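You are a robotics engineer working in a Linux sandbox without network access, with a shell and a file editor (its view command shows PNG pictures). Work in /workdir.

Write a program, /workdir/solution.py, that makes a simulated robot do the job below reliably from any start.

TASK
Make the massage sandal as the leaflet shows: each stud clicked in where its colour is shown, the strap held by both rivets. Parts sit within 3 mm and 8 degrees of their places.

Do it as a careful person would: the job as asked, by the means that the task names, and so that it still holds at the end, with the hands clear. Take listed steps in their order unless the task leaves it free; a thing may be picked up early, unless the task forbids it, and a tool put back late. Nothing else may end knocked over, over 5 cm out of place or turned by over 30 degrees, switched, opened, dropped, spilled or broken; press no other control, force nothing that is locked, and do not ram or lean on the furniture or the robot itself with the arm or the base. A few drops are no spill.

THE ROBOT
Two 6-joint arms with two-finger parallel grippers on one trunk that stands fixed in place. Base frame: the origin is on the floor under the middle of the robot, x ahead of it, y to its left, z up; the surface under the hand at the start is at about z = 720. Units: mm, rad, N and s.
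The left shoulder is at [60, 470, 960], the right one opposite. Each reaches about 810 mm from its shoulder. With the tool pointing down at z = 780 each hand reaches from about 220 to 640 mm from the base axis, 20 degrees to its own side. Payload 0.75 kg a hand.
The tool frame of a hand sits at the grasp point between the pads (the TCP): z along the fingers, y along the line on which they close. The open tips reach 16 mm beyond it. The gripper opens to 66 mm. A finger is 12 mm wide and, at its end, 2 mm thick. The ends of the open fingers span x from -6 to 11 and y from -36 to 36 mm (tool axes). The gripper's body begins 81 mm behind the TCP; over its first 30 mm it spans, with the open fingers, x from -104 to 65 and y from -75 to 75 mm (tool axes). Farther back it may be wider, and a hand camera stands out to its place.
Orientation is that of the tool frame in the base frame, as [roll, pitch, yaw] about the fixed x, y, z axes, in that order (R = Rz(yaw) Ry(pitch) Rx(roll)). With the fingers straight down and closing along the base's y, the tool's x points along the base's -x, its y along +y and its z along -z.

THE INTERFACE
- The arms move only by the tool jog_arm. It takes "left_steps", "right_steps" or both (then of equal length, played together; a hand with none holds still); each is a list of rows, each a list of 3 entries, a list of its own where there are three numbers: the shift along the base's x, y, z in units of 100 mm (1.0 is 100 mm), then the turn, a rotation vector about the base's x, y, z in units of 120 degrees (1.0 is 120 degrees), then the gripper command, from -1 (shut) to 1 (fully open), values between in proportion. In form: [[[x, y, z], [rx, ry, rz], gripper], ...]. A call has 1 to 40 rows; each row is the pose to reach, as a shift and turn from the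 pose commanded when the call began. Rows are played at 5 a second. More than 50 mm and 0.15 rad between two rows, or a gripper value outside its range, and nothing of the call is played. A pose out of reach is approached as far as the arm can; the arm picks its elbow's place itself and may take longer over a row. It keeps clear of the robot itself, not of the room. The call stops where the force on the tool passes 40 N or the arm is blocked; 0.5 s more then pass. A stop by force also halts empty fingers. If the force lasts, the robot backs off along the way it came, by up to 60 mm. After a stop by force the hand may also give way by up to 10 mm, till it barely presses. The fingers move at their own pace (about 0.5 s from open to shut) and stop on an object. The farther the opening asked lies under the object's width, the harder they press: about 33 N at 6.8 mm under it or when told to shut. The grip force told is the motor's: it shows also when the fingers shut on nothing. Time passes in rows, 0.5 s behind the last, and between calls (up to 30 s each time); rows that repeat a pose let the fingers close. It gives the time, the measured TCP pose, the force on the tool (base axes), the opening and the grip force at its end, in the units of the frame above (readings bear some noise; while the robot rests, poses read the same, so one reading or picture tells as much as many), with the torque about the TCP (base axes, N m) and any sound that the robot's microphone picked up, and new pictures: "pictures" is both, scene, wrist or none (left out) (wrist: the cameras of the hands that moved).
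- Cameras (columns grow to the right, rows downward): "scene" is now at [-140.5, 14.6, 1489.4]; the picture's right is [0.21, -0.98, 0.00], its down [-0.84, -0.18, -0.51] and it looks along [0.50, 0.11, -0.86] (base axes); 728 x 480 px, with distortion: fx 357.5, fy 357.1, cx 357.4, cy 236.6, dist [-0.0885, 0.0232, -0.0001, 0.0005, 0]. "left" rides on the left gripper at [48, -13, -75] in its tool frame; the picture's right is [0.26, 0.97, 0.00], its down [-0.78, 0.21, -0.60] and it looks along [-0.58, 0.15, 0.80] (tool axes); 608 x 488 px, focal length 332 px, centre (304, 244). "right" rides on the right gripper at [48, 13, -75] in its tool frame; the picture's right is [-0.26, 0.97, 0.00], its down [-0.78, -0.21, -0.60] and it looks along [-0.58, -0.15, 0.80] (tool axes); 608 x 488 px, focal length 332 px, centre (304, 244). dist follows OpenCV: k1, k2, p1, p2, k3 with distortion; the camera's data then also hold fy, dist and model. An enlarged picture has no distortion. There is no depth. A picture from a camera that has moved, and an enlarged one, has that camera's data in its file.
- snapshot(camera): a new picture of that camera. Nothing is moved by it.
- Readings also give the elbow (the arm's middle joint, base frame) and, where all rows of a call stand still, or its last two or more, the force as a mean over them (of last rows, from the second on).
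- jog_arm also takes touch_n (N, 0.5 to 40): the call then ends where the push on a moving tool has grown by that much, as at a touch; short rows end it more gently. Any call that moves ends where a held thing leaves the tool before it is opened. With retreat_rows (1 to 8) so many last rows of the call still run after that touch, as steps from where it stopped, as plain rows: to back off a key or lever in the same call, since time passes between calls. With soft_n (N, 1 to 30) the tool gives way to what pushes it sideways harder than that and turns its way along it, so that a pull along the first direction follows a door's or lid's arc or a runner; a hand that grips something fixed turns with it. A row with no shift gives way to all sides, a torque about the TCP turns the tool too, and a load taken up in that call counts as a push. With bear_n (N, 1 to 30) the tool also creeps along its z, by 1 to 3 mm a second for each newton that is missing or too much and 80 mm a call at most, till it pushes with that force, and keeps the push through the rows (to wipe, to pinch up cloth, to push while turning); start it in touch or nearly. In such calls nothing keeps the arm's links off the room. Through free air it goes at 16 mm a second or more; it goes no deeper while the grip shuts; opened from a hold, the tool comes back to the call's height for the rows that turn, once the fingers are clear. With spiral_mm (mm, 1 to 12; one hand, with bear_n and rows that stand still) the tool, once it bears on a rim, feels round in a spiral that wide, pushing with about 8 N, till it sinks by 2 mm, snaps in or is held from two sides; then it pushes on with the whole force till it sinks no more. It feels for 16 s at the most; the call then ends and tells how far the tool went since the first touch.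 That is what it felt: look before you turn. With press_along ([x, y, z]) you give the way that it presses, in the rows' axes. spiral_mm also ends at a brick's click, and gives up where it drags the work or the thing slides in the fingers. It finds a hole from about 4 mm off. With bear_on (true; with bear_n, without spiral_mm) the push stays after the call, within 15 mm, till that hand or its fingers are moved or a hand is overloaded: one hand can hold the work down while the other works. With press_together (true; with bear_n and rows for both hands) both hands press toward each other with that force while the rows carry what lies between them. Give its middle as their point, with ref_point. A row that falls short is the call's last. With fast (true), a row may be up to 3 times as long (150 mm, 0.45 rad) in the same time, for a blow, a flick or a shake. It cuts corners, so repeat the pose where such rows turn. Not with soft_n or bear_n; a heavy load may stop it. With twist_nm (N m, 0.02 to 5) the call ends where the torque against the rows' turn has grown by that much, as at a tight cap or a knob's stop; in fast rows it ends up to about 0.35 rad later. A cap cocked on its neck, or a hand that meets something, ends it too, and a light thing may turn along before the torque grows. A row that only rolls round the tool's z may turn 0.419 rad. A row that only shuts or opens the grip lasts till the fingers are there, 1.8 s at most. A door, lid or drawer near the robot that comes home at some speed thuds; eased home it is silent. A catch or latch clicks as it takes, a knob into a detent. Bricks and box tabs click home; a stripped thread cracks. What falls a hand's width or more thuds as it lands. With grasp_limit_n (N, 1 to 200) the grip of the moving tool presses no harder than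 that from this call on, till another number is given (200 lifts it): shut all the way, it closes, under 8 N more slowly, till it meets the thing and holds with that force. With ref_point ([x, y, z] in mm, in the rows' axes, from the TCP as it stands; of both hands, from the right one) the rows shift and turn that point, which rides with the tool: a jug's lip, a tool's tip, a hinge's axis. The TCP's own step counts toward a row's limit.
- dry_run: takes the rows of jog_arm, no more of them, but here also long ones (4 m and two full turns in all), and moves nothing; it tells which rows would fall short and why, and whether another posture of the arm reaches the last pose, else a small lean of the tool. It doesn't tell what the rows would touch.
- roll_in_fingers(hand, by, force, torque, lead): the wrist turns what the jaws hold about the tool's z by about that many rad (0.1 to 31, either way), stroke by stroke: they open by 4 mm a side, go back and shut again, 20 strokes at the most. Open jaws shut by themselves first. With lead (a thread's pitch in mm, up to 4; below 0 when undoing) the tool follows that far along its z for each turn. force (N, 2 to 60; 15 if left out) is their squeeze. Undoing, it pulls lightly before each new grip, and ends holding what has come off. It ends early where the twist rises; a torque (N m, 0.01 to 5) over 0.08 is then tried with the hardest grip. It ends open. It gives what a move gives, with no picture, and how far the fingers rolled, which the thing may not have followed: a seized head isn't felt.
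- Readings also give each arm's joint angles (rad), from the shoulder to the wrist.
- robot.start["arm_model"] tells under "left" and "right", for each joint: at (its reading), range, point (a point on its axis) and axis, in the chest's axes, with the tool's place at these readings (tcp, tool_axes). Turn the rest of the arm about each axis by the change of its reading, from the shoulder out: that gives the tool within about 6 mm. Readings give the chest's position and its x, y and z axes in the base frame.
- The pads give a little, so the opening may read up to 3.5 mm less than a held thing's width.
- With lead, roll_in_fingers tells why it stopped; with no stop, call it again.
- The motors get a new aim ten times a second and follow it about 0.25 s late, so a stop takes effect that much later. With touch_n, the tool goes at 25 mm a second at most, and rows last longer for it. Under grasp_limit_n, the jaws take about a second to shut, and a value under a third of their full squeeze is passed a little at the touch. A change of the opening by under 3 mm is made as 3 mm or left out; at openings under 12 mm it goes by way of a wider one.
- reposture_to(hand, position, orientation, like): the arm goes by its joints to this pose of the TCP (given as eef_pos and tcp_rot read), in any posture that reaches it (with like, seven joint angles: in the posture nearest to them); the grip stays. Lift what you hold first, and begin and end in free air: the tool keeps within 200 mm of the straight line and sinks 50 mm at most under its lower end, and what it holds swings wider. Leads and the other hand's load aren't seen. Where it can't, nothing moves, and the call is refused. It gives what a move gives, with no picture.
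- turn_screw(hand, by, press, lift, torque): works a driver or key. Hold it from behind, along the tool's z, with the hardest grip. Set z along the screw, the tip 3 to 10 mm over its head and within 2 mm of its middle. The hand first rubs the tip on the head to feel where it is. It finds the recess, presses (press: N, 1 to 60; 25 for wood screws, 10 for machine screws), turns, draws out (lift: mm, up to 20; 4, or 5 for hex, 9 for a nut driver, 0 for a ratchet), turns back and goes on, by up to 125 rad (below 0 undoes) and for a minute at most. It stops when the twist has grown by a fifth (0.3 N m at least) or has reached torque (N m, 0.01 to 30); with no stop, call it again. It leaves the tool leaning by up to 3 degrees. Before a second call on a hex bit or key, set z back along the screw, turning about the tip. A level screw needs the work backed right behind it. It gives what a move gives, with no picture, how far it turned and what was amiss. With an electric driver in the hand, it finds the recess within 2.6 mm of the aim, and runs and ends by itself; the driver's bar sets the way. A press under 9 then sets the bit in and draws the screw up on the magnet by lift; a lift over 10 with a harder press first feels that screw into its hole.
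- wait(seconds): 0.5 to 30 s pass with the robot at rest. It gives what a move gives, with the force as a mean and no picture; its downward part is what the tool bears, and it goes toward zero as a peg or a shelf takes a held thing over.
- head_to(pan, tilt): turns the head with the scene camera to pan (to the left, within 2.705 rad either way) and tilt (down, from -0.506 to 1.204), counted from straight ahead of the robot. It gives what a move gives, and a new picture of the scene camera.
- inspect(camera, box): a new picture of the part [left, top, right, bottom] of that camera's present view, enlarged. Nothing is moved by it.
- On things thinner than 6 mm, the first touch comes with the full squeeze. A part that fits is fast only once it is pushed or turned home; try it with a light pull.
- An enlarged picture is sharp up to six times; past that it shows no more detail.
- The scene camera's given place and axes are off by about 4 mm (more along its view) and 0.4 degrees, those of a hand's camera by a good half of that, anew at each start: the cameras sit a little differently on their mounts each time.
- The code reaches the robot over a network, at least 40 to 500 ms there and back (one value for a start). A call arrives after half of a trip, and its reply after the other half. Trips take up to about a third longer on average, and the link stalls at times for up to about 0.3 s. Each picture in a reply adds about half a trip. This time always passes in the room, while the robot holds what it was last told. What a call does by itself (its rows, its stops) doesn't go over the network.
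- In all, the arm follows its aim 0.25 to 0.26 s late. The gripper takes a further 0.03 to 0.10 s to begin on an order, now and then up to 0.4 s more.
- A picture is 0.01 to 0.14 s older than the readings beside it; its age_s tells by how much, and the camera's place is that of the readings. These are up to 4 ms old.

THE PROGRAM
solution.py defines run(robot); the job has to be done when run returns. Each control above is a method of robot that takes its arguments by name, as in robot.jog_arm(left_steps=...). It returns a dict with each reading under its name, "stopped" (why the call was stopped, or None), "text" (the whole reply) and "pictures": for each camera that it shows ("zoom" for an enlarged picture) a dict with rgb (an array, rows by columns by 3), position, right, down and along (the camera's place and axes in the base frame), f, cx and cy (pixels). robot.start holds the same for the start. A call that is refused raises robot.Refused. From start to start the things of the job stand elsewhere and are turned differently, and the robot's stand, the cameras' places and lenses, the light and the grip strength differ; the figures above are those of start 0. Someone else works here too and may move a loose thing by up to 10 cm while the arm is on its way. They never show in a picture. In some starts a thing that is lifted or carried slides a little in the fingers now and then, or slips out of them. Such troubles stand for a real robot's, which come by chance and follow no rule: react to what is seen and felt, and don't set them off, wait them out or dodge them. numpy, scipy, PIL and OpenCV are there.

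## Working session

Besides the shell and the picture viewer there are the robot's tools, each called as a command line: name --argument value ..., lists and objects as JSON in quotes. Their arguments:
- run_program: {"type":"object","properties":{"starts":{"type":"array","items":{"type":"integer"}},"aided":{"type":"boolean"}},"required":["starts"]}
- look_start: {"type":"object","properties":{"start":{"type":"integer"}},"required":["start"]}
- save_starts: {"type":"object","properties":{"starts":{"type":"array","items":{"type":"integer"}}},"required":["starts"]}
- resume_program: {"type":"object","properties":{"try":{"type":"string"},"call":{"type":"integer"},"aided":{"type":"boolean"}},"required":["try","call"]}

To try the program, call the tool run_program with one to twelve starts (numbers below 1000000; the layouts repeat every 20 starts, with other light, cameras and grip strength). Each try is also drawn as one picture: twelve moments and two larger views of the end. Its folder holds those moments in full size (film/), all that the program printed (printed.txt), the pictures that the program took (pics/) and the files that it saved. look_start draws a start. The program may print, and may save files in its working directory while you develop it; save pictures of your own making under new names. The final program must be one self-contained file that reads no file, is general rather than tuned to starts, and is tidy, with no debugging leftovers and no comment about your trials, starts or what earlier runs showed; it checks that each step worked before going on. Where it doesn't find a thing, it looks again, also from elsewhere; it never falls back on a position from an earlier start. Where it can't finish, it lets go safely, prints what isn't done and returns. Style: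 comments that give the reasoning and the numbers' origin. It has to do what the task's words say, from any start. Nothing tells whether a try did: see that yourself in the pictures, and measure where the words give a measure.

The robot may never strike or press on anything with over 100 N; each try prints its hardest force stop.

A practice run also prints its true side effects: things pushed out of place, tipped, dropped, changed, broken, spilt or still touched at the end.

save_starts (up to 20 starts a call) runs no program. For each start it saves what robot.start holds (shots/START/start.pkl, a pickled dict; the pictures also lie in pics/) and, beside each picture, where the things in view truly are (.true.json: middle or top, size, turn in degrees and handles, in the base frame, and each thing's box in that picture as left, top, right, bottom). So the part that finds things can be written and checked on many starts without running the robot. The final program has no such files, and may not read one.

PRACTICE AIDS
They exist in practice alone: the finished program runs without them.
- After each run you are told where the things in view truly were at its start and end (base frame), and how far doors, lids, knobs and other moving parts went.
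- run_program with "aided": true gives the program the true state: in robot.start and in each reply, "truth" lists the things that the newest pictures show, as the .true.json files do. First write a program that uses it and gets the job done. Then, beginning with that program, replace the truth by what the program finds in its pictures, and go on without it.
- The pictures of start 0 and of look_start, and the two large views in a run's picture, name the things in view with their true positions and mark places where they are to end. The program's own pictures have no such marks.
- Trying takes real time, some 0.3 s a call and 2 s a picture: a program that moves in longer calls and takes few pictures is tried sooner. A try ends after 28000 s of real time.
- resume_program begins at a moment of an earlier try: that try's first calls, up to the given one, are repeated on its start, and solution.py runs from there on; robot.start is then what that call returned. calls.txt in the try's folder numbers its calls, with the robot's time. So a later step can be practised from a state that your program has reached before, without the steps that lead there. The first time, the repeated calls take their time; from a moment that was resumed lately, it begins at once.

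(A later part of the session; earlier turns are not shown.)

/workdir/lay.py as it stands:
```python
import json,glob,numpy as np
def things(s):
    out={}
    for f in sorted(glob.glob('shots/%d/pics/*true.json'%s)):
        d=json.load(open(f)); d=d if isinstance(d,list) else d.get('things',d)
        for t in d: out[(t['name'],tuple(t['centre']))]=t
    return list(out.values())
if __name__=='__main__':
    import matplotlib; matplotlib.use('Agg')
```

```bash
cd /workdir && cat src/b_vision.py
```

```text
# ---------------------------------------------------------------- pictures
class View:
    """An undistorted picture and its camera's place in some frame."""

    def __init__(self, picture, position=np.zeros(3), axes=np.eye(3)):
        """Position and axes are those of the wanted frame in the base frame."""
        self.rgb = np.asarray(picture['rgb'], np.float32)
        self.f = float(picture['f'])
        self.centre = np.array([picture['cx'], picture['cy']]) - 0.5   # to pixel middles
        self.size = np.array(self.rgb.shape[1::-1])
        u, _, v = np.linalg.svd(np.array([picture[k] for k in ('right', 'down', 'along')], float).T)
        self.origin, self.axes = axes.T @ (picture['position'] - position), axes.T @ u @ v
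        self.masks = {}

    def depth(self, points):
        return (points - self.origin) @ self.axes[:, 2]

    def project(self, points):
        v = (points - self.origin) @ self.axes
        return self.centre + self.f * v[..., :2] / np.maximum(v[..., 2:], 1.0)

    def ray(self, pixel):
        d = (np.asarray(pixel, float) - self.centre) / self.f
        return np.concatenate([d, np.ones(d.shape[:-1] + (1,))], -1) @ self.axes.T

    def on_level(self, pixel, z):
        d = self.ray(pixel)
        return self.origin + d * (z - self.origin[2]) / d[..., 2:]

    def scale(self, points):
        """Pixels per mm at these points."""
        return self.f / np.maximum(self.depth(points), 1.0)

    def inside(self, pixels, margin=0):
        return np.all((pixels >= margin) & (pixels < self.size - margin), -1)

    def sample(self, pixels, image=None):
        """The picture, or an image of its size, at a table of pixels."""
        return cv2.remap(np.asarray(self.rgb if image is None else image, np.float32), pixels.astype(np.float32),
                         None, cv2.INTER_LINEAR, borderMode=cv2.BORDER_REPLICATE)

    def zoom_box(self, point, width):
        """The part of the picture that is width mm wide round a point; sharp up to six times."""
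        half = np.clip(width * self.scale(point) / self.size[0], 1 / 6, 0.98) * self.size / 2
        middle = np.clip(self.project(point), half, self.size - half)
        return np.r_[middle - half, middle + half].astype(int).tolist()

    def mask(self, colour):
        """Pixels of this colour, told by ratios so that shade does not matter.

        With a = log(R/G) and b = log(B/G), grey is at (0, 0), wood on the line
        b = -1.5 a, yellow and brass near (0.3, -1.2), red at (1.1, -0.1) and blue
        at (-0.5, 0.5). The limits lie about a third of the way to each."""
        if not self.masks:
            logs = np.log(cv2.GaussianBlur(self.rgb, (0, 0), 0.9) + 8)
            a = logs[..., 0] - logs[..., 1] + 0.04      # the board's grey is a little blue
            b = logs[..., 2] - logs[..., 1] - 0.02
            yellow = (-b - 1.6 * a > 0.2) & (b < -0.4) & (a > 0.05)
            self.masks = {'yellow': yellow, 'brass': yellow,
                          'red': (a + 0.66 * b > 0.33) & (a > 0.4),
                          'blue': (b - a > 0.45) & (b > 0.2),
                          'wood': (a > 0.13) & (b < -0.16) & (np.abs(b + 1.5 * a) < 0.22)}
        return self.masks[colour]

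    def rims(self, colour, gap):
        """The rims of the patches of this colour, with highlights up to gap pixels wide filled."""
        size = 2 * int(gap / 2 + 0.5) + 1
        mask = cv2.morphologyEx(self.mask(colour).astype(np.uint8), cv2.MORPH_CLOSE,
                                cv2.getStructuringElement(cv2.MORPH_ELLIPSE, (size, size)))
        return [c[:, 0] for c in cv2.findContours(mask, cv2.RETR_EXTERNAL, cv2.CHAIN_APPROX_NONE)[0]]


class Hull:
    """The silhouette of convex points: its corners and the outward normal of the side after each."""

    def __init__(self, view, points):
        pixels = view.project(points)
        self.order = cv2.convexHull(pixels.astype(np.float32), returnPoints=False)[:, 0]
        self.corners = pixels[self.order]
        self.sides = np.concatenate([self.corners[1:], self.corners[:1]]) - self.corners
        self.normals = self.sides[:, ::-1] * [1, -1] / (norm(self.sides)[:, None] + 1e-9)

    def outside(self, pixels):
        """How far pixels lie outside (inside: below 0)."""
        return (pixels @ self.normals.T - (self.corners * self.normals).sum(1)).max(-1)

    def paint(self, image, corner=0, value=1):
        return cv2.fillConvexPoly(image, np.int32(np.clip(self.corners - corner, -3e4, 3e4) * 16), value, shift=4)


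def solve(residuals, start, spread, rounds=12):
    """Robust least squares with a prior: the parameters lie within spread of 0.

    Residuals are in units of their noise; far ones count less (Cauchy weights),
    with a scale that shrinks as the fit settles. Returns parameters and residuals."""
    x = np.array(start, float)
    r = residuals(x)
    for _ in range(rounds if len(r) else 0):
        jacobian = np.array([(residuals(x + step) - r) / 0.004 for step in np.diag(spread * 0.004)]).T
        weight = 1 / (1 + (r / max(2.0, 2.5 * np.median(np.abs(r)))) ** 2)
        normal = jacobian.T @ (weight[:, None] * jacobian) + np.eye(len(x))
        step = np.linalg.solve(normal, -jacobian.T @ (weight * r) - x / spread)
        step *= min(1.0, 1.5 / (norm(step) + 1e-9))
        x = x + step * spread
        r = residuals(x)
        if norm(step) < 0.003:
            break
    return x, r


def shifted(pose, pivot, x):
    """A pose after a turn by x[3:] about the pivot and a shift by x[:3], both in its own axes."""
    position, axes = pose
    rotation = turn(axes @ x[3:])
    return pivot + axes @ x[:3] + rotation @ (position - pivot), rotation @ axes


# ---------------------------------------------------------------- poses from edges
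def outline(view, pieces, pose, hidden):
    """The points of a thing's silhouette that nothing hides.

    Returns them in the thing's frame, their normals in the picture and their pieces' numbers."""
    placed = [piece.at(*pose) for piece in pieces]
    shown = [k for k, points in enumerate(placed)
             if view.depth(points).min() > 10 and view.inside(view.project(points), -100).any()]
    hulls = {k: Hull(view, placed[k]) for k in shown}
    depths = {k: view.depth(placed[k]).mean() for k in shown}
    covers = [Hull(view, points) for points in hidden]
    found = [(np.zeros((0, 3)), np.zeros((0, 2)), np.zeros(0, int))]
    for k, hull in hulls.items():
        scale, lengths = view.f / depths[k], norm(hull.sides)
        places = np.arange(0, lengths.sum() - 1e-6, max(0.6 * scale, 2))
        side = np.searchsorted(np.cumsum(lengths), places)
        share = 1 - ((np.cumsum(lengths)[side] - places) / (lengths[side] + 1e-9))[:, None]
        corners = pieces[k].points[hull.order]
        points = corners[side] + (np.roll(corners, -1, 0) - corners)[side] * share
        pixels = view.project(pose[0] + points @ pose[1].T)
        clear = view.inside(pixels, 6)
        # A piece of the same colour blots an edge out even from behind.
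        others = [hulls[j] for j in shown if j != k and pieces[j].solid
                  and (depths[j] < depths[k] or pieces[j].colour == pieces[k].colour)]
        for cover in covers + others:
            clear[clear] = cover.outside(pixels[clear]) > max(0.5 * scale, 1)
        found.append((points[clear], hull.normals[side[clear]], np.full(clear.sum(), k)))
    return [np.concatenate(column) for column in zip(*found)]


def nearest_edges(view, pixels, normals, reach, tints):
    """For each pixel the best edge of its tint within reach along its normal, and its strength."""
    steps = np.maximum(0.5, reach / 14)[:, None] * np.arange(-24, 25)
    lines = pixels[:, None] + normals[:, None] * steps[..., None]
    tangents = (normals[:, ::-1] * [1, -1])[:, None] * np.clip(reach / 4, 0.3, 1)[:, None, None]
    colours = sum(view.sample(lines + tangents * shift) for shift in (-3, -1, 1, 3)) / 4
    logs = np.log(colours + 12)
    jump = logs[:, :-6] - logs[:, 6:]
    # In deep shade hue fades, so any step in brightness counts a little as well.
    strength = np.maximum((jump * tints[:, None]).sum(2) + 0.15 * np.abs(jump.mean(2)), 0)
    best = (strength * np.exp(-0.5 * (steps[:, 3:-3] / reach[:, None]) ** 2)).argmax(1)
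    rows = np.arange(len(pixels))[:, None]
    window = np.clip(best[:, None] + np.arange(-2, 9), 0, steps.shape[1] - 1)
    colours, steps = colours[rows, window], steps[rows, window]
    rise = np.maximum((np.diff(colours, axis=1) * (colours[:, -1:] - colours[:, :1])).sum(2), 1e-3) ** 2
    offset = ((steps[:, 1:] + steps[:, :-1]) / 2 * rise).sum(1) / rise.sum(1)
    return pixels + normals * offset[:, None], strength[rows[:, 0], best]


def trace(views, pieces, pose, pivot, spread, hidden=(), reaches=(1.5, 0.8, 0.4, 0.3)):
    """Refines a pose on the pictures' edges, which are sought within reaches (mm) in turn.

    The pose may be off by spread (three shifts, three turns about the pivot). Returns it,
    and for each piece how many points of its outline show and how many lie on an edge."""
    x, tints = np.zeros(6), np.array([TINTS[piece.colour] for piece in pieces])
    shown = good = np.zeros(len(pieces))
    for reach in reaches:
        found, (position, axes) = [], shifted(pose, pivot, x)
        for view in views:
            points, normals, numbers = outline(view, pieces, (position, axes), hidden)
            if len(points):
                placed = position + points @ axes.T
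                scale = view.scale(placed)
                edges, strength = nearest_edges(view, view.project(placed), normals,
                                                np.maximum(reach * scale, 1.5), tints[numbers])
                noise = np.maximum(0.12 * scale, 0.5) + 0.08 * reach * scale
                found.append((view, points, normals / noise[:, None], edges, strength > 0.06, numbers))
        if not found:
            break

        def residuals(x):
            position, axes = shifted(pose, pivot, x)
            return np.concatenate([((view.project(position + points @ axes.T) - edges) * normals).sum(1)[sharp]
                                   for view, points, normals, edges, sharp, _ in found])

        x, r = solve(residuals, x, np.asarray(spread, float), 6)
        sharp, numbers = (np.concatenate([f[k] for f in found]) for k in (4, 5))
        shown = np.bincount(numbers, minlength=len(pieces))
        good = np.bincount(numbers[sharp], np.abs(r) < 1.3, len(pieces))
        for f, part in zip(found, np.split(np.abs(r) < 1.3, np.cumsum([f[4].sum() for f in found]))):  #DEV
            f[0].traced = {**getattr(f[0], 'traced', {}), id(pieces[0]): (f[3][f[4]], part)}  #DEV
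    return shifted(pose, pivot, x), shown, good


# ---------------------------------------------------------------- studs in pictures
class Blob:
    """A patch of one colour, with its rim found to a fraction of a pixel."""

    def __init__(self, view, rim, scale, hidden=()):
        self.view, self.scale, self.light = view, scale, view.rgb.max(2)
        self.corner = np.maximum(rim.min(0) - int(12 * scale) - 2, 0)
        span = np.minimum(rim.max(0) + int(12 * scale) + 2, view.size) - self.corner
        self.patch = cv2.fillPoly(np.zeros(span[::-1], np.uint8), [rim - self.corner], 1)
        self.middle = self.middle_of(self.patch)
        pick = np.arange(0, len(rim), max(1, len(rim) // 90))
        tangent = (np.roll(rim, -3, 0) - np.roll(rim, 3, 0))[pick] + 1e-6
        outward = tangent[:, ::-1] * [-1, 1] / norm(tangent)[:, None]
        # The true edge is where the colour is half way from the inside's to the outside's.
        colours = view.sample(rim[pick, None] + outward[:, None] * np.linspace(-3.5, 3.5, 15)[:, None])
        inner, outer = colours[:, :2].mean(1), colours[:, -2:].mean(1)
        contrast = inner - outer
        contrast -= 0.7 * contrast.mean(1, keepdims=True)       # shading tells less than hue
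        share = ((colours - outer[:, None]) * contrast[:, None]).sum(2) / (
            ((inner - outer) * contrast).sum(1, keepdims=True) + 1e-6)
        self.rim = rim[pick] + outward * (np.clip(share, 0, 1).sum(1) * 0.5 - 3.75)[:, None]
        # Where a finger or the picture's edge cuts the patch, its rim is no silhouette.
        self.cut, self.seen = ~view.inside(self.rim, 3), np.ones_like(self.patch)
        for cover in (Hull(view, points) for points in hidden):
            self.cut |= cover.outside(self.rim) < 0.8 * scale
            cover.paint(self.seen, self.corner, 0)
        self.seen |= self.patch

    def middle_of(self, patch):
        m = cv2.moments(patch, True)
        return np.array([m['m10'], m['m01']]) / max(m['m00'], 1) + self.corner

    def drawn(self, shape, centre, axis):
        patch = np.zeros_like(self.patch)
        for points in shape.at(centre, axis):
            Hull(self.view, points).paint(patch, self.corner)
        return patch & self.seen

    def overlap(self, shape, centre, axis):
        """Common area of patch and silhouette over their joint area."""
        drawn = self.drawn(shape, centre, axis)
        return np.count_nonzero(drawn & self.patch) / np.count_nonzero(drawn | self.patch)

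    def misfit(self, shape, centre, axis):
        """Distances in mm from the rim to the shape's silhouette."""
        d = np.minimum(*[Hull(self.view, points).outside(self.rim) for points in shape.at(centre, axis)])
        return np.where(self.cut, np.maximum(d, 0), d) / self.scale

    def align(self, shape, axis, depth, leeway):
        """Where a stud with this axis covers the patch; its size may change depth by leeway mm."""
        view = self.view
        centre = view.origin + view.ray(self.middle) * depth + axis * shape.height * 0.35
        drawn = self.drawn(shape, centre, axis)
        centre = centre + (view.ray(self.middle) - view.ray(self.middle_of(drawn))) * depth
        farther = depth * (np.sqrt(np.count_nonzero(drawn) / np.count_nonzero(self.patch)) - 1)
        return centre + view.ray(self.middle) * np.clip(farther, -leeway, leeway)

    def fit(self, shape, centre, axis, shift, swing):
        """The pose within shift (mm) and swing (rad) of a rough one whose silhouette fits best."""
        axes, pivot = axes_along(axis), centre - axis * shape.height / 2

        def pose(x):
            tilted = unit(axes @ np.r_[x[3:], 1])
            return pivot + x[:3] + tilted * shape.height / 2, tilted

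        x, _ = solve(lambda x: self.misfit(shape, *pose(x)) / max(0.15, 0.5 / self.scale),
                     np.zeros(5), np.array([shift] * 3 + [swing] * 2), 6)
        return pose(x)

    def shading(self, shape, centre, axis):
        """How badly light from above explains the patch's brightness, as a share of its mean.

        This tells a dome from an underside with its stem, which look alike in outline."""
        view, axes = self.view, axes_along(axis)
        points, normals = centre + shape.skin @ axes.T, shape.normals @ axes.T
        pixels, sight = view.project(points), unit(view.origin - centre)
        head, pin = (Hull(view, p).outside(pixels) for p in shape.at(centre, axis))
        covered = (pin < 0) & ~shape.on_pin if axis @ sight > 0 else (head < 0) & shape.on_pin
        weight = np.maximum(normals @ sight - 0.15, 0) * shape.areas * ~covered * (np.minimum(head, pin) < -0.3 * self.scale)
        light = view.sample(pixels[None], self.light)[0]
        weight *= view.sample(pixels[None] - self.corner, self.seen)[0] > 0.5
        terms = np.c_[np.ones(len(light)), normals[:, 2]]
        factors = np.linalg.lstsq(terms * weight[:, None] ** 0.5, light * weight ** 0.5, rcond=None)[0]
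        model = terms @ factors if factors[1] > 0 else np.average(light, weights=weight + 1e-9)
        return np.average(np.abs(light - model), weights=weight + 1e-9) / np.average(light, weights=weight + 1e-9)

    def identify(self, kind, axes, depth, leeway):
        """Tries a stud with these axes, and refines the likeliest of each sort.

        Returns the best one's flaw (about its misfit in mm), centre and axis."""
        shape, fine, tried = SHAPES[kind], [], []
        rough = [(self.align(shape, axis, depth, leeway), axis) for axis in axes]
        rough = sorted(((self.overlap(shape, *pose), pose) for pose in rough), key=lambda r: -r[0])
        for k, (overlap, (centre, axis)) in enumerate(rough):
            upright = abs(axis[2]) > 0.95
            if overlap > rough[0][0] - 0.12 and (upright or len(tried) < 5) and not any(
                    angle_between(axis, a) < 0.4 for a in tried):
                tried.append(axis)
                pose = self.fit(shape, centre, axis, leeway / 2, 0.04)
                misfit = np.minimum(np.abs(self.misfit(shape, *pose)), 1.5)
                flaw = np.sqrt(np.mean(misfit ** 2)) + 2 * (1 - self.overlap(shape, *pose))
                # Brass mirrors its surroundings, so its shading tells little.
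                flaw += self.shading(shape, *pose) * (1 if kind == 'brass' else 5)
                fine.append((flaw, self.align(shape, axis, depth, leeway), axis) if upright else (flaw, *pose))
        return min(fine, key=lambda f: f[0])

    def kind(self, colour):
        """Plastic is evenly bright; brass is dull, with a glint about twice as bright."""
        light = self.light[tuple((np.argwhere(self.patch) + self.corner[::-1]).T)]
        glints = np.median(light) < 0.62 * np.percentile(light, 97)
        return colour if colour not in ('yellow', 'brass') else 'brass' if glints else 'yellow'

    def on_wood(self):
        """Whether there is wood nearly all round, from 2 to 4 mm off."""
        gap = cv2.distanceTransform(1 - self.patch, cv2.DIST_L2, 3) / self.scale
        ring = np.argwhere((gap > 2) & (gap < 4) & (self.seen > 0)) + self.corner[::-1]
        return len(ring) > 0 and self.view.mask('wood')[tuple(ring.T)].mean() > 0.7


def find_blobs(view, colour, scale, hidden=()):
    """Patches of this colour that are about as large as a stud (90 to 350 mm2) at that scale."""
    return [Blob(view, rim, scale, hidden) for rim in view.rims(colour, 0.8 * scale)
            if 35 < cv2.contourArea(rim) / scale ** 2 < 900]


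def resting_axes():
    """How a stud can rest: on its stem, on its dome, on its side, or propped on stem or dome."""
    return [-UP, UP] + [heading(a) * np.cos(slope) + UP * np.sin(slope)
                        for slope, count in ((0, 24), (-0.6, 12), (0.42, 12))
                        for a in np.linspace(0, 2 * np.pi, count, endpoint=False)]


# ---------------------------------------------------------------- marks on the sole
COLOURS = ('dark', 'red', 'yellow', 'blue')


def find_holes(view, widest):
    """Dark spots with wood all round: column, row and half length in pixels."""
    red = cv2.GaussianBlur(view.rgb[..., 0], (0, 0), 0.6)
    lit = cv2.morphologyEx(red, cv2.MORPH_CLOSE, np.ones((widest, widest), np.uint8))
    wood = view.mask('wood')
    count, labels, stats, _ = cv2.connectedComponentsWithStats((red < 0.55 * lit).astype(np.uint8))
    for k in range(1, count):
        x, y, w, h, area = stats[k]
        if area < 6 or area > widest ** 2 or min(x, y) < 4 or np.any([x + w, y + h] > view.size - 4):
            continue
        part = np.s_[y - 4:y + h + 4, x - 4:x + w + 4]
        core = (labels[part] == k).astype(np.uint8)
        near = cv2.dilate(core, np.ones((5, 5))) > 0
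        ring = (cv2.dilate(core, np.ones((9, 9))) > 0) & ~near
        if wood[part][ring].mean() < 0.85:
            continue
        light, dark = 0.85 * np.median(red[part][ring]), 1.25 * np.median(red[part][core > 0])
        weight = (np.clip((light - red[part]) / max(light - dark, 5), 0, 1) * near).ravel()
        pixels = np.mgrid[part][::-1].reshape(2, -1)
        if weight.sum() < 5:
            continue
        short, long = 2 * np.sqrt(np.abs(np.linalg.eigvalsh(np.cov(pixels, aweights=weight, bias=True))))
        if weight.sum() > 0.75 * np.pi * short * long or short < 2:       # an ellipse is full
            yield (*np.average(pixels, 1, weight), long)


def find_spots(view, widest, hidden=()):
    """Holes and whole stud heads: column, row, radius and colour's number, largest first."""
    spots = [(*spot, 0) for spot in find_holes(view, widest)]
    covers = [Hull(view, points) for points in hidden]
    for number in (1, 2, 3):
        for rim in view.rims(COLOURS[number], 3):
            m = cv2.moments(rim)
            if (m['m00'] > max(50, 0.88 * cv2.contourArea(cv2.convexHull(rim))) and view.inside(rim, 2).all()
                    and all((cover.outside(rim) < 0).mean() < 0.15 for cover in covers)):
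                spots.append((m['m10'] / m['m00'], m['m01'] / m['m00'], np.sqrt(m['m00'] / np.pi) + 0.5, number))
    return np.array(sorted(spots, key=lambda s: -s[2])).reshape(-1, 4)


def match_spots(view, spots, marks, pose, pivot, spread):
    """The pose of a pattern of marks (rows of place, radius, colour's number), from a rough one.

    Each way to pair the largest spots with marks is followed up as a Kalman filter
    would, and the one that explains most spots wins. Returns the pose and the marks seen."""
    spread = np.asarray(spread, float)

    def predict(x):
        position, axes = shifted(pose, pivot, x)
        points = position + marks[:, :3] @ axes.T
        return np.c_[view.project(points), marks[:, 3] * view.scale(points)]

    def linear(x):
        y = predict(x)
        return y, np.stack([(predict(x + d) - y) / 0.002 for d in np.diag(spread * 0.002)], -1)

    # A head is no ball, so its patch tells its middle and size less well than a hole's does.
    noise = 0.5 + spots[:, 2:3] * np.where(spots[:, 3:] > 0, [0.08, 0.08, 0.14], [0.05, 0.05, 0.12])

    def update(x, pairs):
        s, m = np.array(pairs).T
        for _ in range(3):
            y, jacobian = linear(x)
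            j = (jacobian[m] / noise[s, :, None]).reshape(-1, 6)
            r = ((spots[s, :3] - y[m]) / noise[s]).ravel()
            covariance = np.linalg.inv(j.T @ j + np.eye(6))
            step = covariance @ (j.T @ r - x / spread)
            x = x + step * spread
            if norm(step) < 0.05:
                break
        return x, covariance, y + jacobian @ step, jacobian, norm(r - j @ step) ** 2 + norm(x / spread) ** 2

    def distances(k, covariance, y, jacobian):
        s = jacobian @ covariance @ jacobian.transpose(0, 2, 1) + np.diag(noise[k] ** 2)
        d = np.einsum('hi,hij,hj->h', spots[k, :3] - y, np.linalg.pinv(s), spots[k, :3] - y)
        return np.where((marks[:, 4] == spots[k, 3]) & view.inside(y[:, :2], -400), d, np.inf)

    tracks = [(0.0, [], (np.zeros(6), np.eye(6), *linear(np.zeros(6)), 0.0))]
    for k in range(min(len(spots), 28)):
        grown = list(tracks)
        for _, pairs, state in tracks:
            d = distances(k, *state[1:4])
            for m in np.argsort(d)[:3]:
                if d[m] < 16 and m not in [p[1] for p in pairs]:
                    new = update(state[0], pairs + [(k, m)])
                    grown.append((new[4] - 12 * (len(pairs) + 1), pairs + [(k, m)], new))
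        grown.sort(key=lambda t: t[0])
        tracks = [t for t in grown[:8] if t[0] < grown[0][0] + 30]
    _, pairs, state = tracks[0]
    return shifted(pose, pivot, state[0]), [m for _, m in pairs]


# ---------------------------------------------------------------- the strap's stitches
def find_stitches(view, scale):
    """The middles of small cream-coloured ridges."""
    light = cv2.GaussianBlur(view.rgb[..., :2].mean(2), (0, 0), 0.6) + 10
    kernel = cv2.getStructuringElement(cv2.MORPH_ELLIPSE, (2 * int(1.1 * scale) + 3,) * 2)
    ridge = np.log(light / cv2.morphologyEx(light, cv2.MORPH_OPEN, kernel))
    mask = (ridge > 0.2) & (ridge > 0.62 * cv2.dilate(ridge, kernel))
    _, labels, stats, middles = cv2.connectedComponentsWithStats(mask.astype(np.uint8))
    warm = np.bincount(labels.ravel(), (view.rgb[..., 0] - view.rgb[..., 2]).ravel()) > 0
    return middles[warm & (stats[:, 4] > 0.2 * scale ** 2) & (stats[:, 4] < 8 * scale ** 2)]


def match_stitches(view, pose, spread, hidden):
    """The strap's pose from a rough one, and by how much the stitches found outweigh those missed.

    It first lays the seams over the stitches. A fit that is some stitches off along
    the seams looks nearly as good, so these are all tried."""
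    spread, pivot = np.asarray(spread, float), pose[0] + pose[1] @ STRAP_MIDDLE
    scale, covers = view.scale(pivot), [Hull(view, points) for points in hidden]
    spots, marks = find_stitches(view, scale), STITCHES.reshape(-1, 3)
    along = np.gradient(STITCHES, axis=1).reshape(-1, 3)
    outward = np.cross(along, (1, 0, -SLOPE))
    if len(spots) < 8:
        return pose, 0

    def project(x, points=marks):
        position, axes = shifted(pose, pivot, x)
        return view.project(position + points @ axes.T)

    def distances(x):
        """From each spot to each stitch that should show, in mm; and these stitches' numbers."""
        (position, axes), pixels = shifted(pose, pivot, x), project(x)
        sight = (view.origin - position) @ axes - marks
        clear = ((sight * outward).sum(1) > 0.3 * norm(sight) * norm(outward)) & view.inside(pixels, 4)
        for cover in covers:
            clear &= cover.outside(pixels) > 2 * scale
        return norm(spots[:, None] - pixels[clear]) / scale, np.flatnonzero(clear)

    def fit(x, reach, slide=None):
        d, numbers = distances(x)
        near = d.min(1, initial=np.inf) < reach
        if near.sum() < 8:
            return x
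        found, numbers = spots[near], numbers[d.argmin(1)[near]]
        if slide is None:
            across = (project(x, marks + along) - project(x))[numbers, ::-1] * [1, -1]
            across /= norm(across)[:, None] * reach * scale / 4
            return solve(lambda x: ((project(x)[numbers] - found) * across).sum(1), x, spread, 4)[0]
        numbers = numbers // 40 * 40 + np.clip(numbers % 40 + slide, 0, 39)
        return solve(lambda x: (project(x)[numbers] - found).ravel() / (0.12 * scale), x, spread, 6)[0]

    def score(x):
        misses = distances(x)[0].min(0)
        return (1.5 * np.exp(-0.5 * (misses / 0.3) ** 2) - 0.5).sum()

    # Every pair of a spot and a stitch votes for a shift of the picture.
    votes = (spots[:, None] - project(np.zeros(6))[distances(np.zeros(6))[1]]).reshape(-1, 2) / scale
    reach = int(3.5 * spread[:3].max())
    tally = np.histogram2d(*votes.T, 2 * reach + 1, [(-reach - 0.5, reach + 0.5)] * 2)[0]
    shift = np.array(np.unravel_index(cv2.GaussianBlur(tally, (0, 0), 1.5).argmax(), tally.shape)) - reach
    x = np.r_[view.axes[:, :2] @ shift @ pose[1], 0, 0, 0]
    for reach in (6, 4, 2.5, 2):
        x = fit(x, reach)
    x = max((fit(fit(fit(x, 2, slide), 1.2, 0), 0.7, 0) for slide in range(-4, 5)), key=score)
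    view.traced = {**getattr(view, 'traced', {}), 1: (project(x)[distances(x)[1]], distances(x)[0].min(0) < 0.4)}  #DEV
    return shifted(pose, pivot, x), score(x)
```

```bash
cd /workdir; cat t_plan2.py; cat exp/s3.py exp/res.py; ls exp runs
```

```text
from t_plan import *
for n in sys.argv[2:]:
    s=go(int(n),int(sys.argv[1])); w=s.world
    for p in w.parts:
        if p.kind=='brass' and not w.strap_seated: continue
        pl=s.planner(p); G=list(pl.grasps(p))
        print('   ',p.kind,np.round(p.centre),'reach',[int(norm((p.centre-a.shoulder)[:2])) for a in s.arms],'grasps',sorted({(a.name[0],round(np.degrees(hold_angle(ax,p.axis)))) for c,a,ax in G}),'open',w.open_holes(p.kind),'set',[[round(float(pl.setting(a,p.kind,t)[0]),1) for t in TILTS[[0,4,7,8,9]]] for a in s.arms],'places',len(pl.places(p.kind)))
STEPS = 3
def resumed(robot):
    link = Link(robot)
    link.last.setdefault('arm_model', {n: {'point': [0, [60., y, 0.]]} for n, y in (('left', 470), ('right', -470))})
    return link, Arm(link, 'left'), Arm(link, 'right')
Z = [(np.zeros(3), np.zeros(3))]
def jac(A, q):
    p, R = A.forward(q); J = []
    for d in np.eye(6) * 1e-5:
        p2, R2 = A.forward(q + d); J.append(np.r_[(p2 - p) / 1000, turn_vector(R2 @ R.T)] / 1e-5)
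    return np.array(J).T
exp:
base0.py
cmd0.py
e1.py
e10.py
e11.py
e12.py
e13.py
e14.py
e15.py
e2.py
e3.py
e4.py
e5.py
e6.py
e7.py
e8.py
e9.py
eh.py
kin0.py
res.py
s3.py

runs:
002_start1
003_start20
003_start22
003_start23
003_start24
003_start25
003_start26
003_start27
003_start28
003_start29
003_start30
004_start1
005_start1
006_start1
007_start1
008_start1
009_start1
010_start1
011_start1
011_start22
012_start1
013_start1
014_start1
015_start1
016_start1
017_start1
018_start1
019_start20
019_start25
019_start28
019_start35
019_start37
019_start39
020_start1
021_start1
```

View /workdir/start0/pics/000_scene.png

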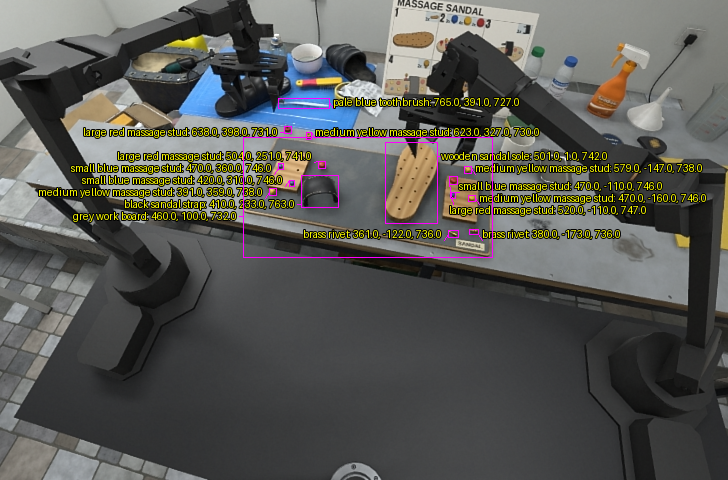

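```bash
cd /workdir && python3 -c "
from lay import things
for t in things(0): print(t['name'],t['centre'],t.get('size'),t['yaw'],t['tilt'])
"; cat runs/020_start1/log.txt | cut -c1-220 | tail -120
```

```text
wooden sandal sole [501.0, 1.0, 742.0] [276.0, 108.0, 24.0] -9.0 0
black sandal strap [410.0, 233.0, 763.0] [75.0, 91.0, 66.0] -158.0 0
large red massage stud [504.0, 251.0, 741.0] [20.0, 20.0, 22.0] -87.0 0
medium yellow massage stud [391.0, 359.0, 738.0] [16.0, 16.0, 21.0] -119.0 90
small blue massage stud [470.0, -110.0, 746.0] [13.0, 13.0, 20.0] -90.0 0
large red massage stud [520.0, -110.0, 747.0] [20.0, 20.0, 22.0] -90.0 0
medium yellow massage stud [623.0, 327.0, 730.0] [16.0, 16.0, 21.0] -3.0 180
small blue massage stud [420.0, 310.0, 746.0] [13.0, 13.0, 20.0] -90.0 0
medium yellow massage stud [579.0, -147.0, 738.0] [16.0, 16.0, 21.0] -137.0 90
large red massage stud [638.0, 398.0, 731.0] [20.0, 20.0, 22.0] 86.0 180
medium yellow massage stud [470.0, -160.0, 746.0] [16.0, 16.0, 21.0] -90.0 0
small blue massage stud [470.0, 360.0, 746.0] [13.0, 13.0, 20.0] -90.0 0
brass rivet [361.0, -122.0, 736.0] [12.0, 12.0, 22.0] 69.0 90
brass rivet [380.0, -173.0, 736.0] [12.0, 12.0, 22.0] 88.0 90
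grey work board [460.0, 100.0, 732.0] [640.0, 280.0, 25.0] -90.0 0
pale blue toothbrush [765.0, 391.0, 727.0] [177.0, 12.0, 15.0] 95.0 0
      miss [-0.73, 0.76, -0.07]
      miss [0.17, 0.46, 0.23]
    d20 part
    part [-0.44, -0.3, -0.01] [-0.03, 0.03, -1.0] [67.0, 15.0] [67.0, 0.0]
    grip miss [-0.16, 0.14, -0.17]
  [shut] 106.5 [423.5, -208.5, 765.3] F [4.5, 1.4, 0.0] w 11.4  
    d21 held
    held [5.8, -0.3, 18.4] 19.33 0.02 [41.0, 15.0] [37.0, 10.0] 1
USE blue 19.33 1.82 9 0.0
    arrived right [2.6, -2.9, -4.8] [-4.7, 1.5, -0.4]
    spots 10 [np.int64(6), np.int64(12), np.int64(13), np.int64(9), np.int64(7)]
    d22 sole
    sole [0.9, -6.1, 0.3] [-0.88, 0.84, -1.41] 151 151.0
      miss [1.79, -1.2, -1.67]
    d23 held
    held [5.9, -0.3, 19.6] 19.37 0.03 [43.0, 15.0] [41.0, 15.0] 1
    d24 sole
    sole [0.07, 0.2, -0.25] [-0.07, 0.09, 0.01] 212 212.0
    d25 close
    tip [-1.6, 1.1, 13.7] [-0.0, 0.01, -1.0]
      miss [-0.44, 2.02, 1.66]
      miss [-0.95, 0.28, 0.26]
      miss [0.02, 1.42, 0.76]
    d26 held
    held [5.6, 0.2, 19.0] 19.62 0.03 [40.0, 16.0] [37.0, 16.0] 1
    d27 sole
    sole [0.02, 0.02, 0.02] [-0.02, -0.09, 0.02] 187 187.0
    d28 close
    tip [0.1, -0.9, 3.1] [-0.01, -0.0, -1.0]
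      miss [-0.52, -0.29, -0.71]
      miss [0.04, 0.27, 0.69]
    d29 held
    held [5.6, 0.3, 18.7] 19.94 0.03 [40.0, 16.0] [37.0, 16.0] 1
    d30 sole
    sole [-0.04, 0.15, 0.26] [-0.01, -0.04, -0.01] 173 167.0
    d31 close
    tip [-0.1, -0.29, 2.31] [-0.01, -0.0, -1.0]
  [stroke 1.6] 129.9 [481.2, -112.0, 780.9] F [-1.3, -0.7, 5.1] w 11.4  
  [bear 6.7] 131.9 [480.2, -112.5, 775.8] F [-0.2, -0.3, 1.1] w 11.4  
  [seated 8.0] 133.5 [480.9, -112.1, 774.5] F [-3.0, -3.5, 8.3] w 11.4  
    HEARD ['heard: snap']
  [press 7] 135.7 [481.1, -112.3, 773.1] F [-7.8, -8.8, 19.9] w 11.4  heard: snap
  [let off] 137.3 [481.1, -112.1, 772.8] F [-2.5, -2.0, 15.0] w 11.4  
SET blue 9 True 9.68 ([478.0, -114.0, 755.0], 166.0, 1)
--- step 141.3 5.6
sole 0.88 16 16 [473.8, -0.5, 753.3] [0.2, 0.0, -89.7] ([472.0, 0.0, 742.0], -90.0, 0)
   strap fits [(1283, 340), (1258, 160)] [np.float64(0.6695156695156695), np.float64(0.18376068376068377)]
strap [347.5, 54.1, 754.3] [2.1, 1.6, -17.3] ([339.0, 54.0, 763.0], -18.0, 0)
    d32 strap
    d33 tile
    d34 tile
    d35 tile
parts [('re', 490, 319, 744), ('re', 540, -207, 740), ('re', 422, 210, 750), ('bl', 385, 156, 736), ('bl', 423, 260, 750), ('ye', 372, 260, 750), ('ye', 437, -300, 738), ('ye', 519, -244, 738), ('ye', 542, 179, 738), ('b
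tow? 8.03 [(np.float64(8.0), 'right', 9)]
    arrived right [-3.6, -0.5, -17.1] [-0.62, 1.0, -0.12]
    d36 part
    part [-2.7, -3.9, 1.1] [0.11, 0.03, -0.99] [76.0, 0.0] [69.0, 0.0]
      miss [0.1, 1.7, -6.0]
      miss [-0.71, -0.35, -1.74]
    d37 part
    part [0.95, 0.81, -0.97] [0.06, 0.01, -1.0] [67.0, 6.0] [67.0, 3.0]
    grip miss [2.7, 0.3, 16.5]
      miss [1.46, 0.31, 1.76]
      miss [1.16, 0.21, 0.96]
      miss [-0.42, -1.08, -1.94]
    d38 part
    part [0.59, 0.15, -0.48] [0.03, 0.0, -1.0] [67.0, 9.0] [67.0, 0.0]
    grip miss [0.45, -0.85, 1.26]
      miss [0.17, -1.4, 0.78]
      miss [0.32, 0.83, 2.18]
      miss [-0.95, -0.46, -1.02]
    d39 part
    part [0.37, 0.0, -0.12] [0.02, 0.0, -1.0] [66.0, 10.0] [66.0, 0.0]
    grip miss [-0.75, 0.38, -0.64]
  [shut] 178.8 [482.3, -112.6, 773.1] F [3.9, 2.0, 0.3] w 11.4  
  [pulled [-53.+43.j -44.-74.j   9.-11.j]] 181.6 [433.4, -74.2, 773.3] F [2.5, 1.0, 0.6] w 11.4  
sole 0.89 13 14 [453.5, 35.8, 753.8] [0.1, -0.1, -104.8] ([453.0, 36.0, 742.0], -105.0, 0)
  [pulled [-33.-37.j -17.-40.j]] 185.1 [397.7, -107.3, 773.0] F [4.6, 5.0, 0.1] w 11.4  
sole 0.85 13 13 [433.5, -1.1, 753.8] [0.1, -0.0, -113.2] ([433.0, -1.0, 742.0], -113.0, 0)
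  [pulled [-17.-40.j]] 188.1 [378.2, -147.9, 776.0] F [3.7, 5.1, -5.3] w 11.4  
sole 0.86 13 13 [416.2, -42.4, 753.9] [-0.3, -0.5, -113.8] ([414.0, -43.0, 744.0], -114.0, 1)
--- step 192.6 8.96
sole 0.87 16 16 [415.5, -42.6, 753.3] [0.1, 0.1, -113.9] ([414.0, -43.0, 742.0], -114.0, 0)
   strap fits [(1260, 160), (1227, 340)] [np.float64(0.3120567375886525), np.float64(0.5141242937853108)]
strap [352.3, 51.8, 760.7] [0.9, -3.6, -17.4] ([339.0, 54.0, 763.0], -18.0, 0)
    d40 strap
    d41 tile
    d42 tile
    d43 tile
parts [('re', 490, 319, 744), ('re', 422, 210, 750), ('re', 540, -207, 740), ('bl', 385, 156, 736), ('bl', 423, 260, 750), ('ye', 372, 260, 750), ('ye', 437, -300, 738), ('ye', 519, -244, 738), ('ye', 542, 179, 738), ('b
tow? 0.38 [(np.float64(0.4), 'right', 9)]
options [('re', np.float64(1.8)), ('re', np.float64(1.8)), ('re', np.float64(3.6)), ('bl', np.float64(1.4)), ('bl', np.float64(2.2)), ('ye', np.float64(2.1)), ('ye', np.float64(1.6)), ('ye', np.float64(inf)), ('ye', np.f
PICK left blue [389.7, 153.7, 736.5] [0.78, -0.62, -0.0] tool [0.0, 0.0, -1.0] angle -90.0
    arrived left [-6.9, 4.5, -12.5] [1.13, 0.64, -0.12]
    d44 part
    part [-6.4, -1.7, 0.1] [0.79, -0.61, 0.01] [67.0, 30.0] [67.0, 30.0]
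      miss [-0.8, 2.1, -9.1]
      miss [0.57, 1.14, -0.37]
    d45 part
    part [0.44, 0.9, 0.27] [0.79, -0.62, 0.01] [66.0, 25.0] [66.0, 25.0]
    grip miss [0.5, 2.2, 14.1]
      miss [1.73, -2.01, 2.4]
      miss [-0.9, 0.41, 0.6]
      miss [-0.15, -1.53, 2.01]
    d46 part
    part [0.15, 0.48, 0.46] [0.79, -0.61, -0.0] [66.0, 24.0] [66.0, 24.0]
    grip miss [-0.88, -0.63, -1.18]
      miss [-0.13, 0.9, 0.57]
      miss [0.57, 0.4, 0.07]
    d47 part
    part [0.26, -0.28, -0.53] [0.79, -0.61, -0.0] [66.0, 24.0] [66.0, 24.0]
    grip miss [-0.58, 0.62, 0.44]
  [shut] 228.4 [388.2, 154.1, 749.2] F [5.8, -4.6, 0.0] w 11.4  
    d48 held
    held [-2.6, 0.1, 14.8] -81.15 0.01 [41.0, 0.0] [33.0, 0.0] 1
USE blue -81.15 inf None None
LAY 3.47 [341.4, 152.5, 736.5] [0.87, 0.5, 0.0] [0.13, 0.08, -0.99]
    arrived left [2.7, -2.9, 5.7] [3.4, -1.4, -0.4]
  [laid] 240.1 [337.1, 152.2, 755.6] F [0.3, -0.3, 1.9] w 11.4  
clicked {9}
```

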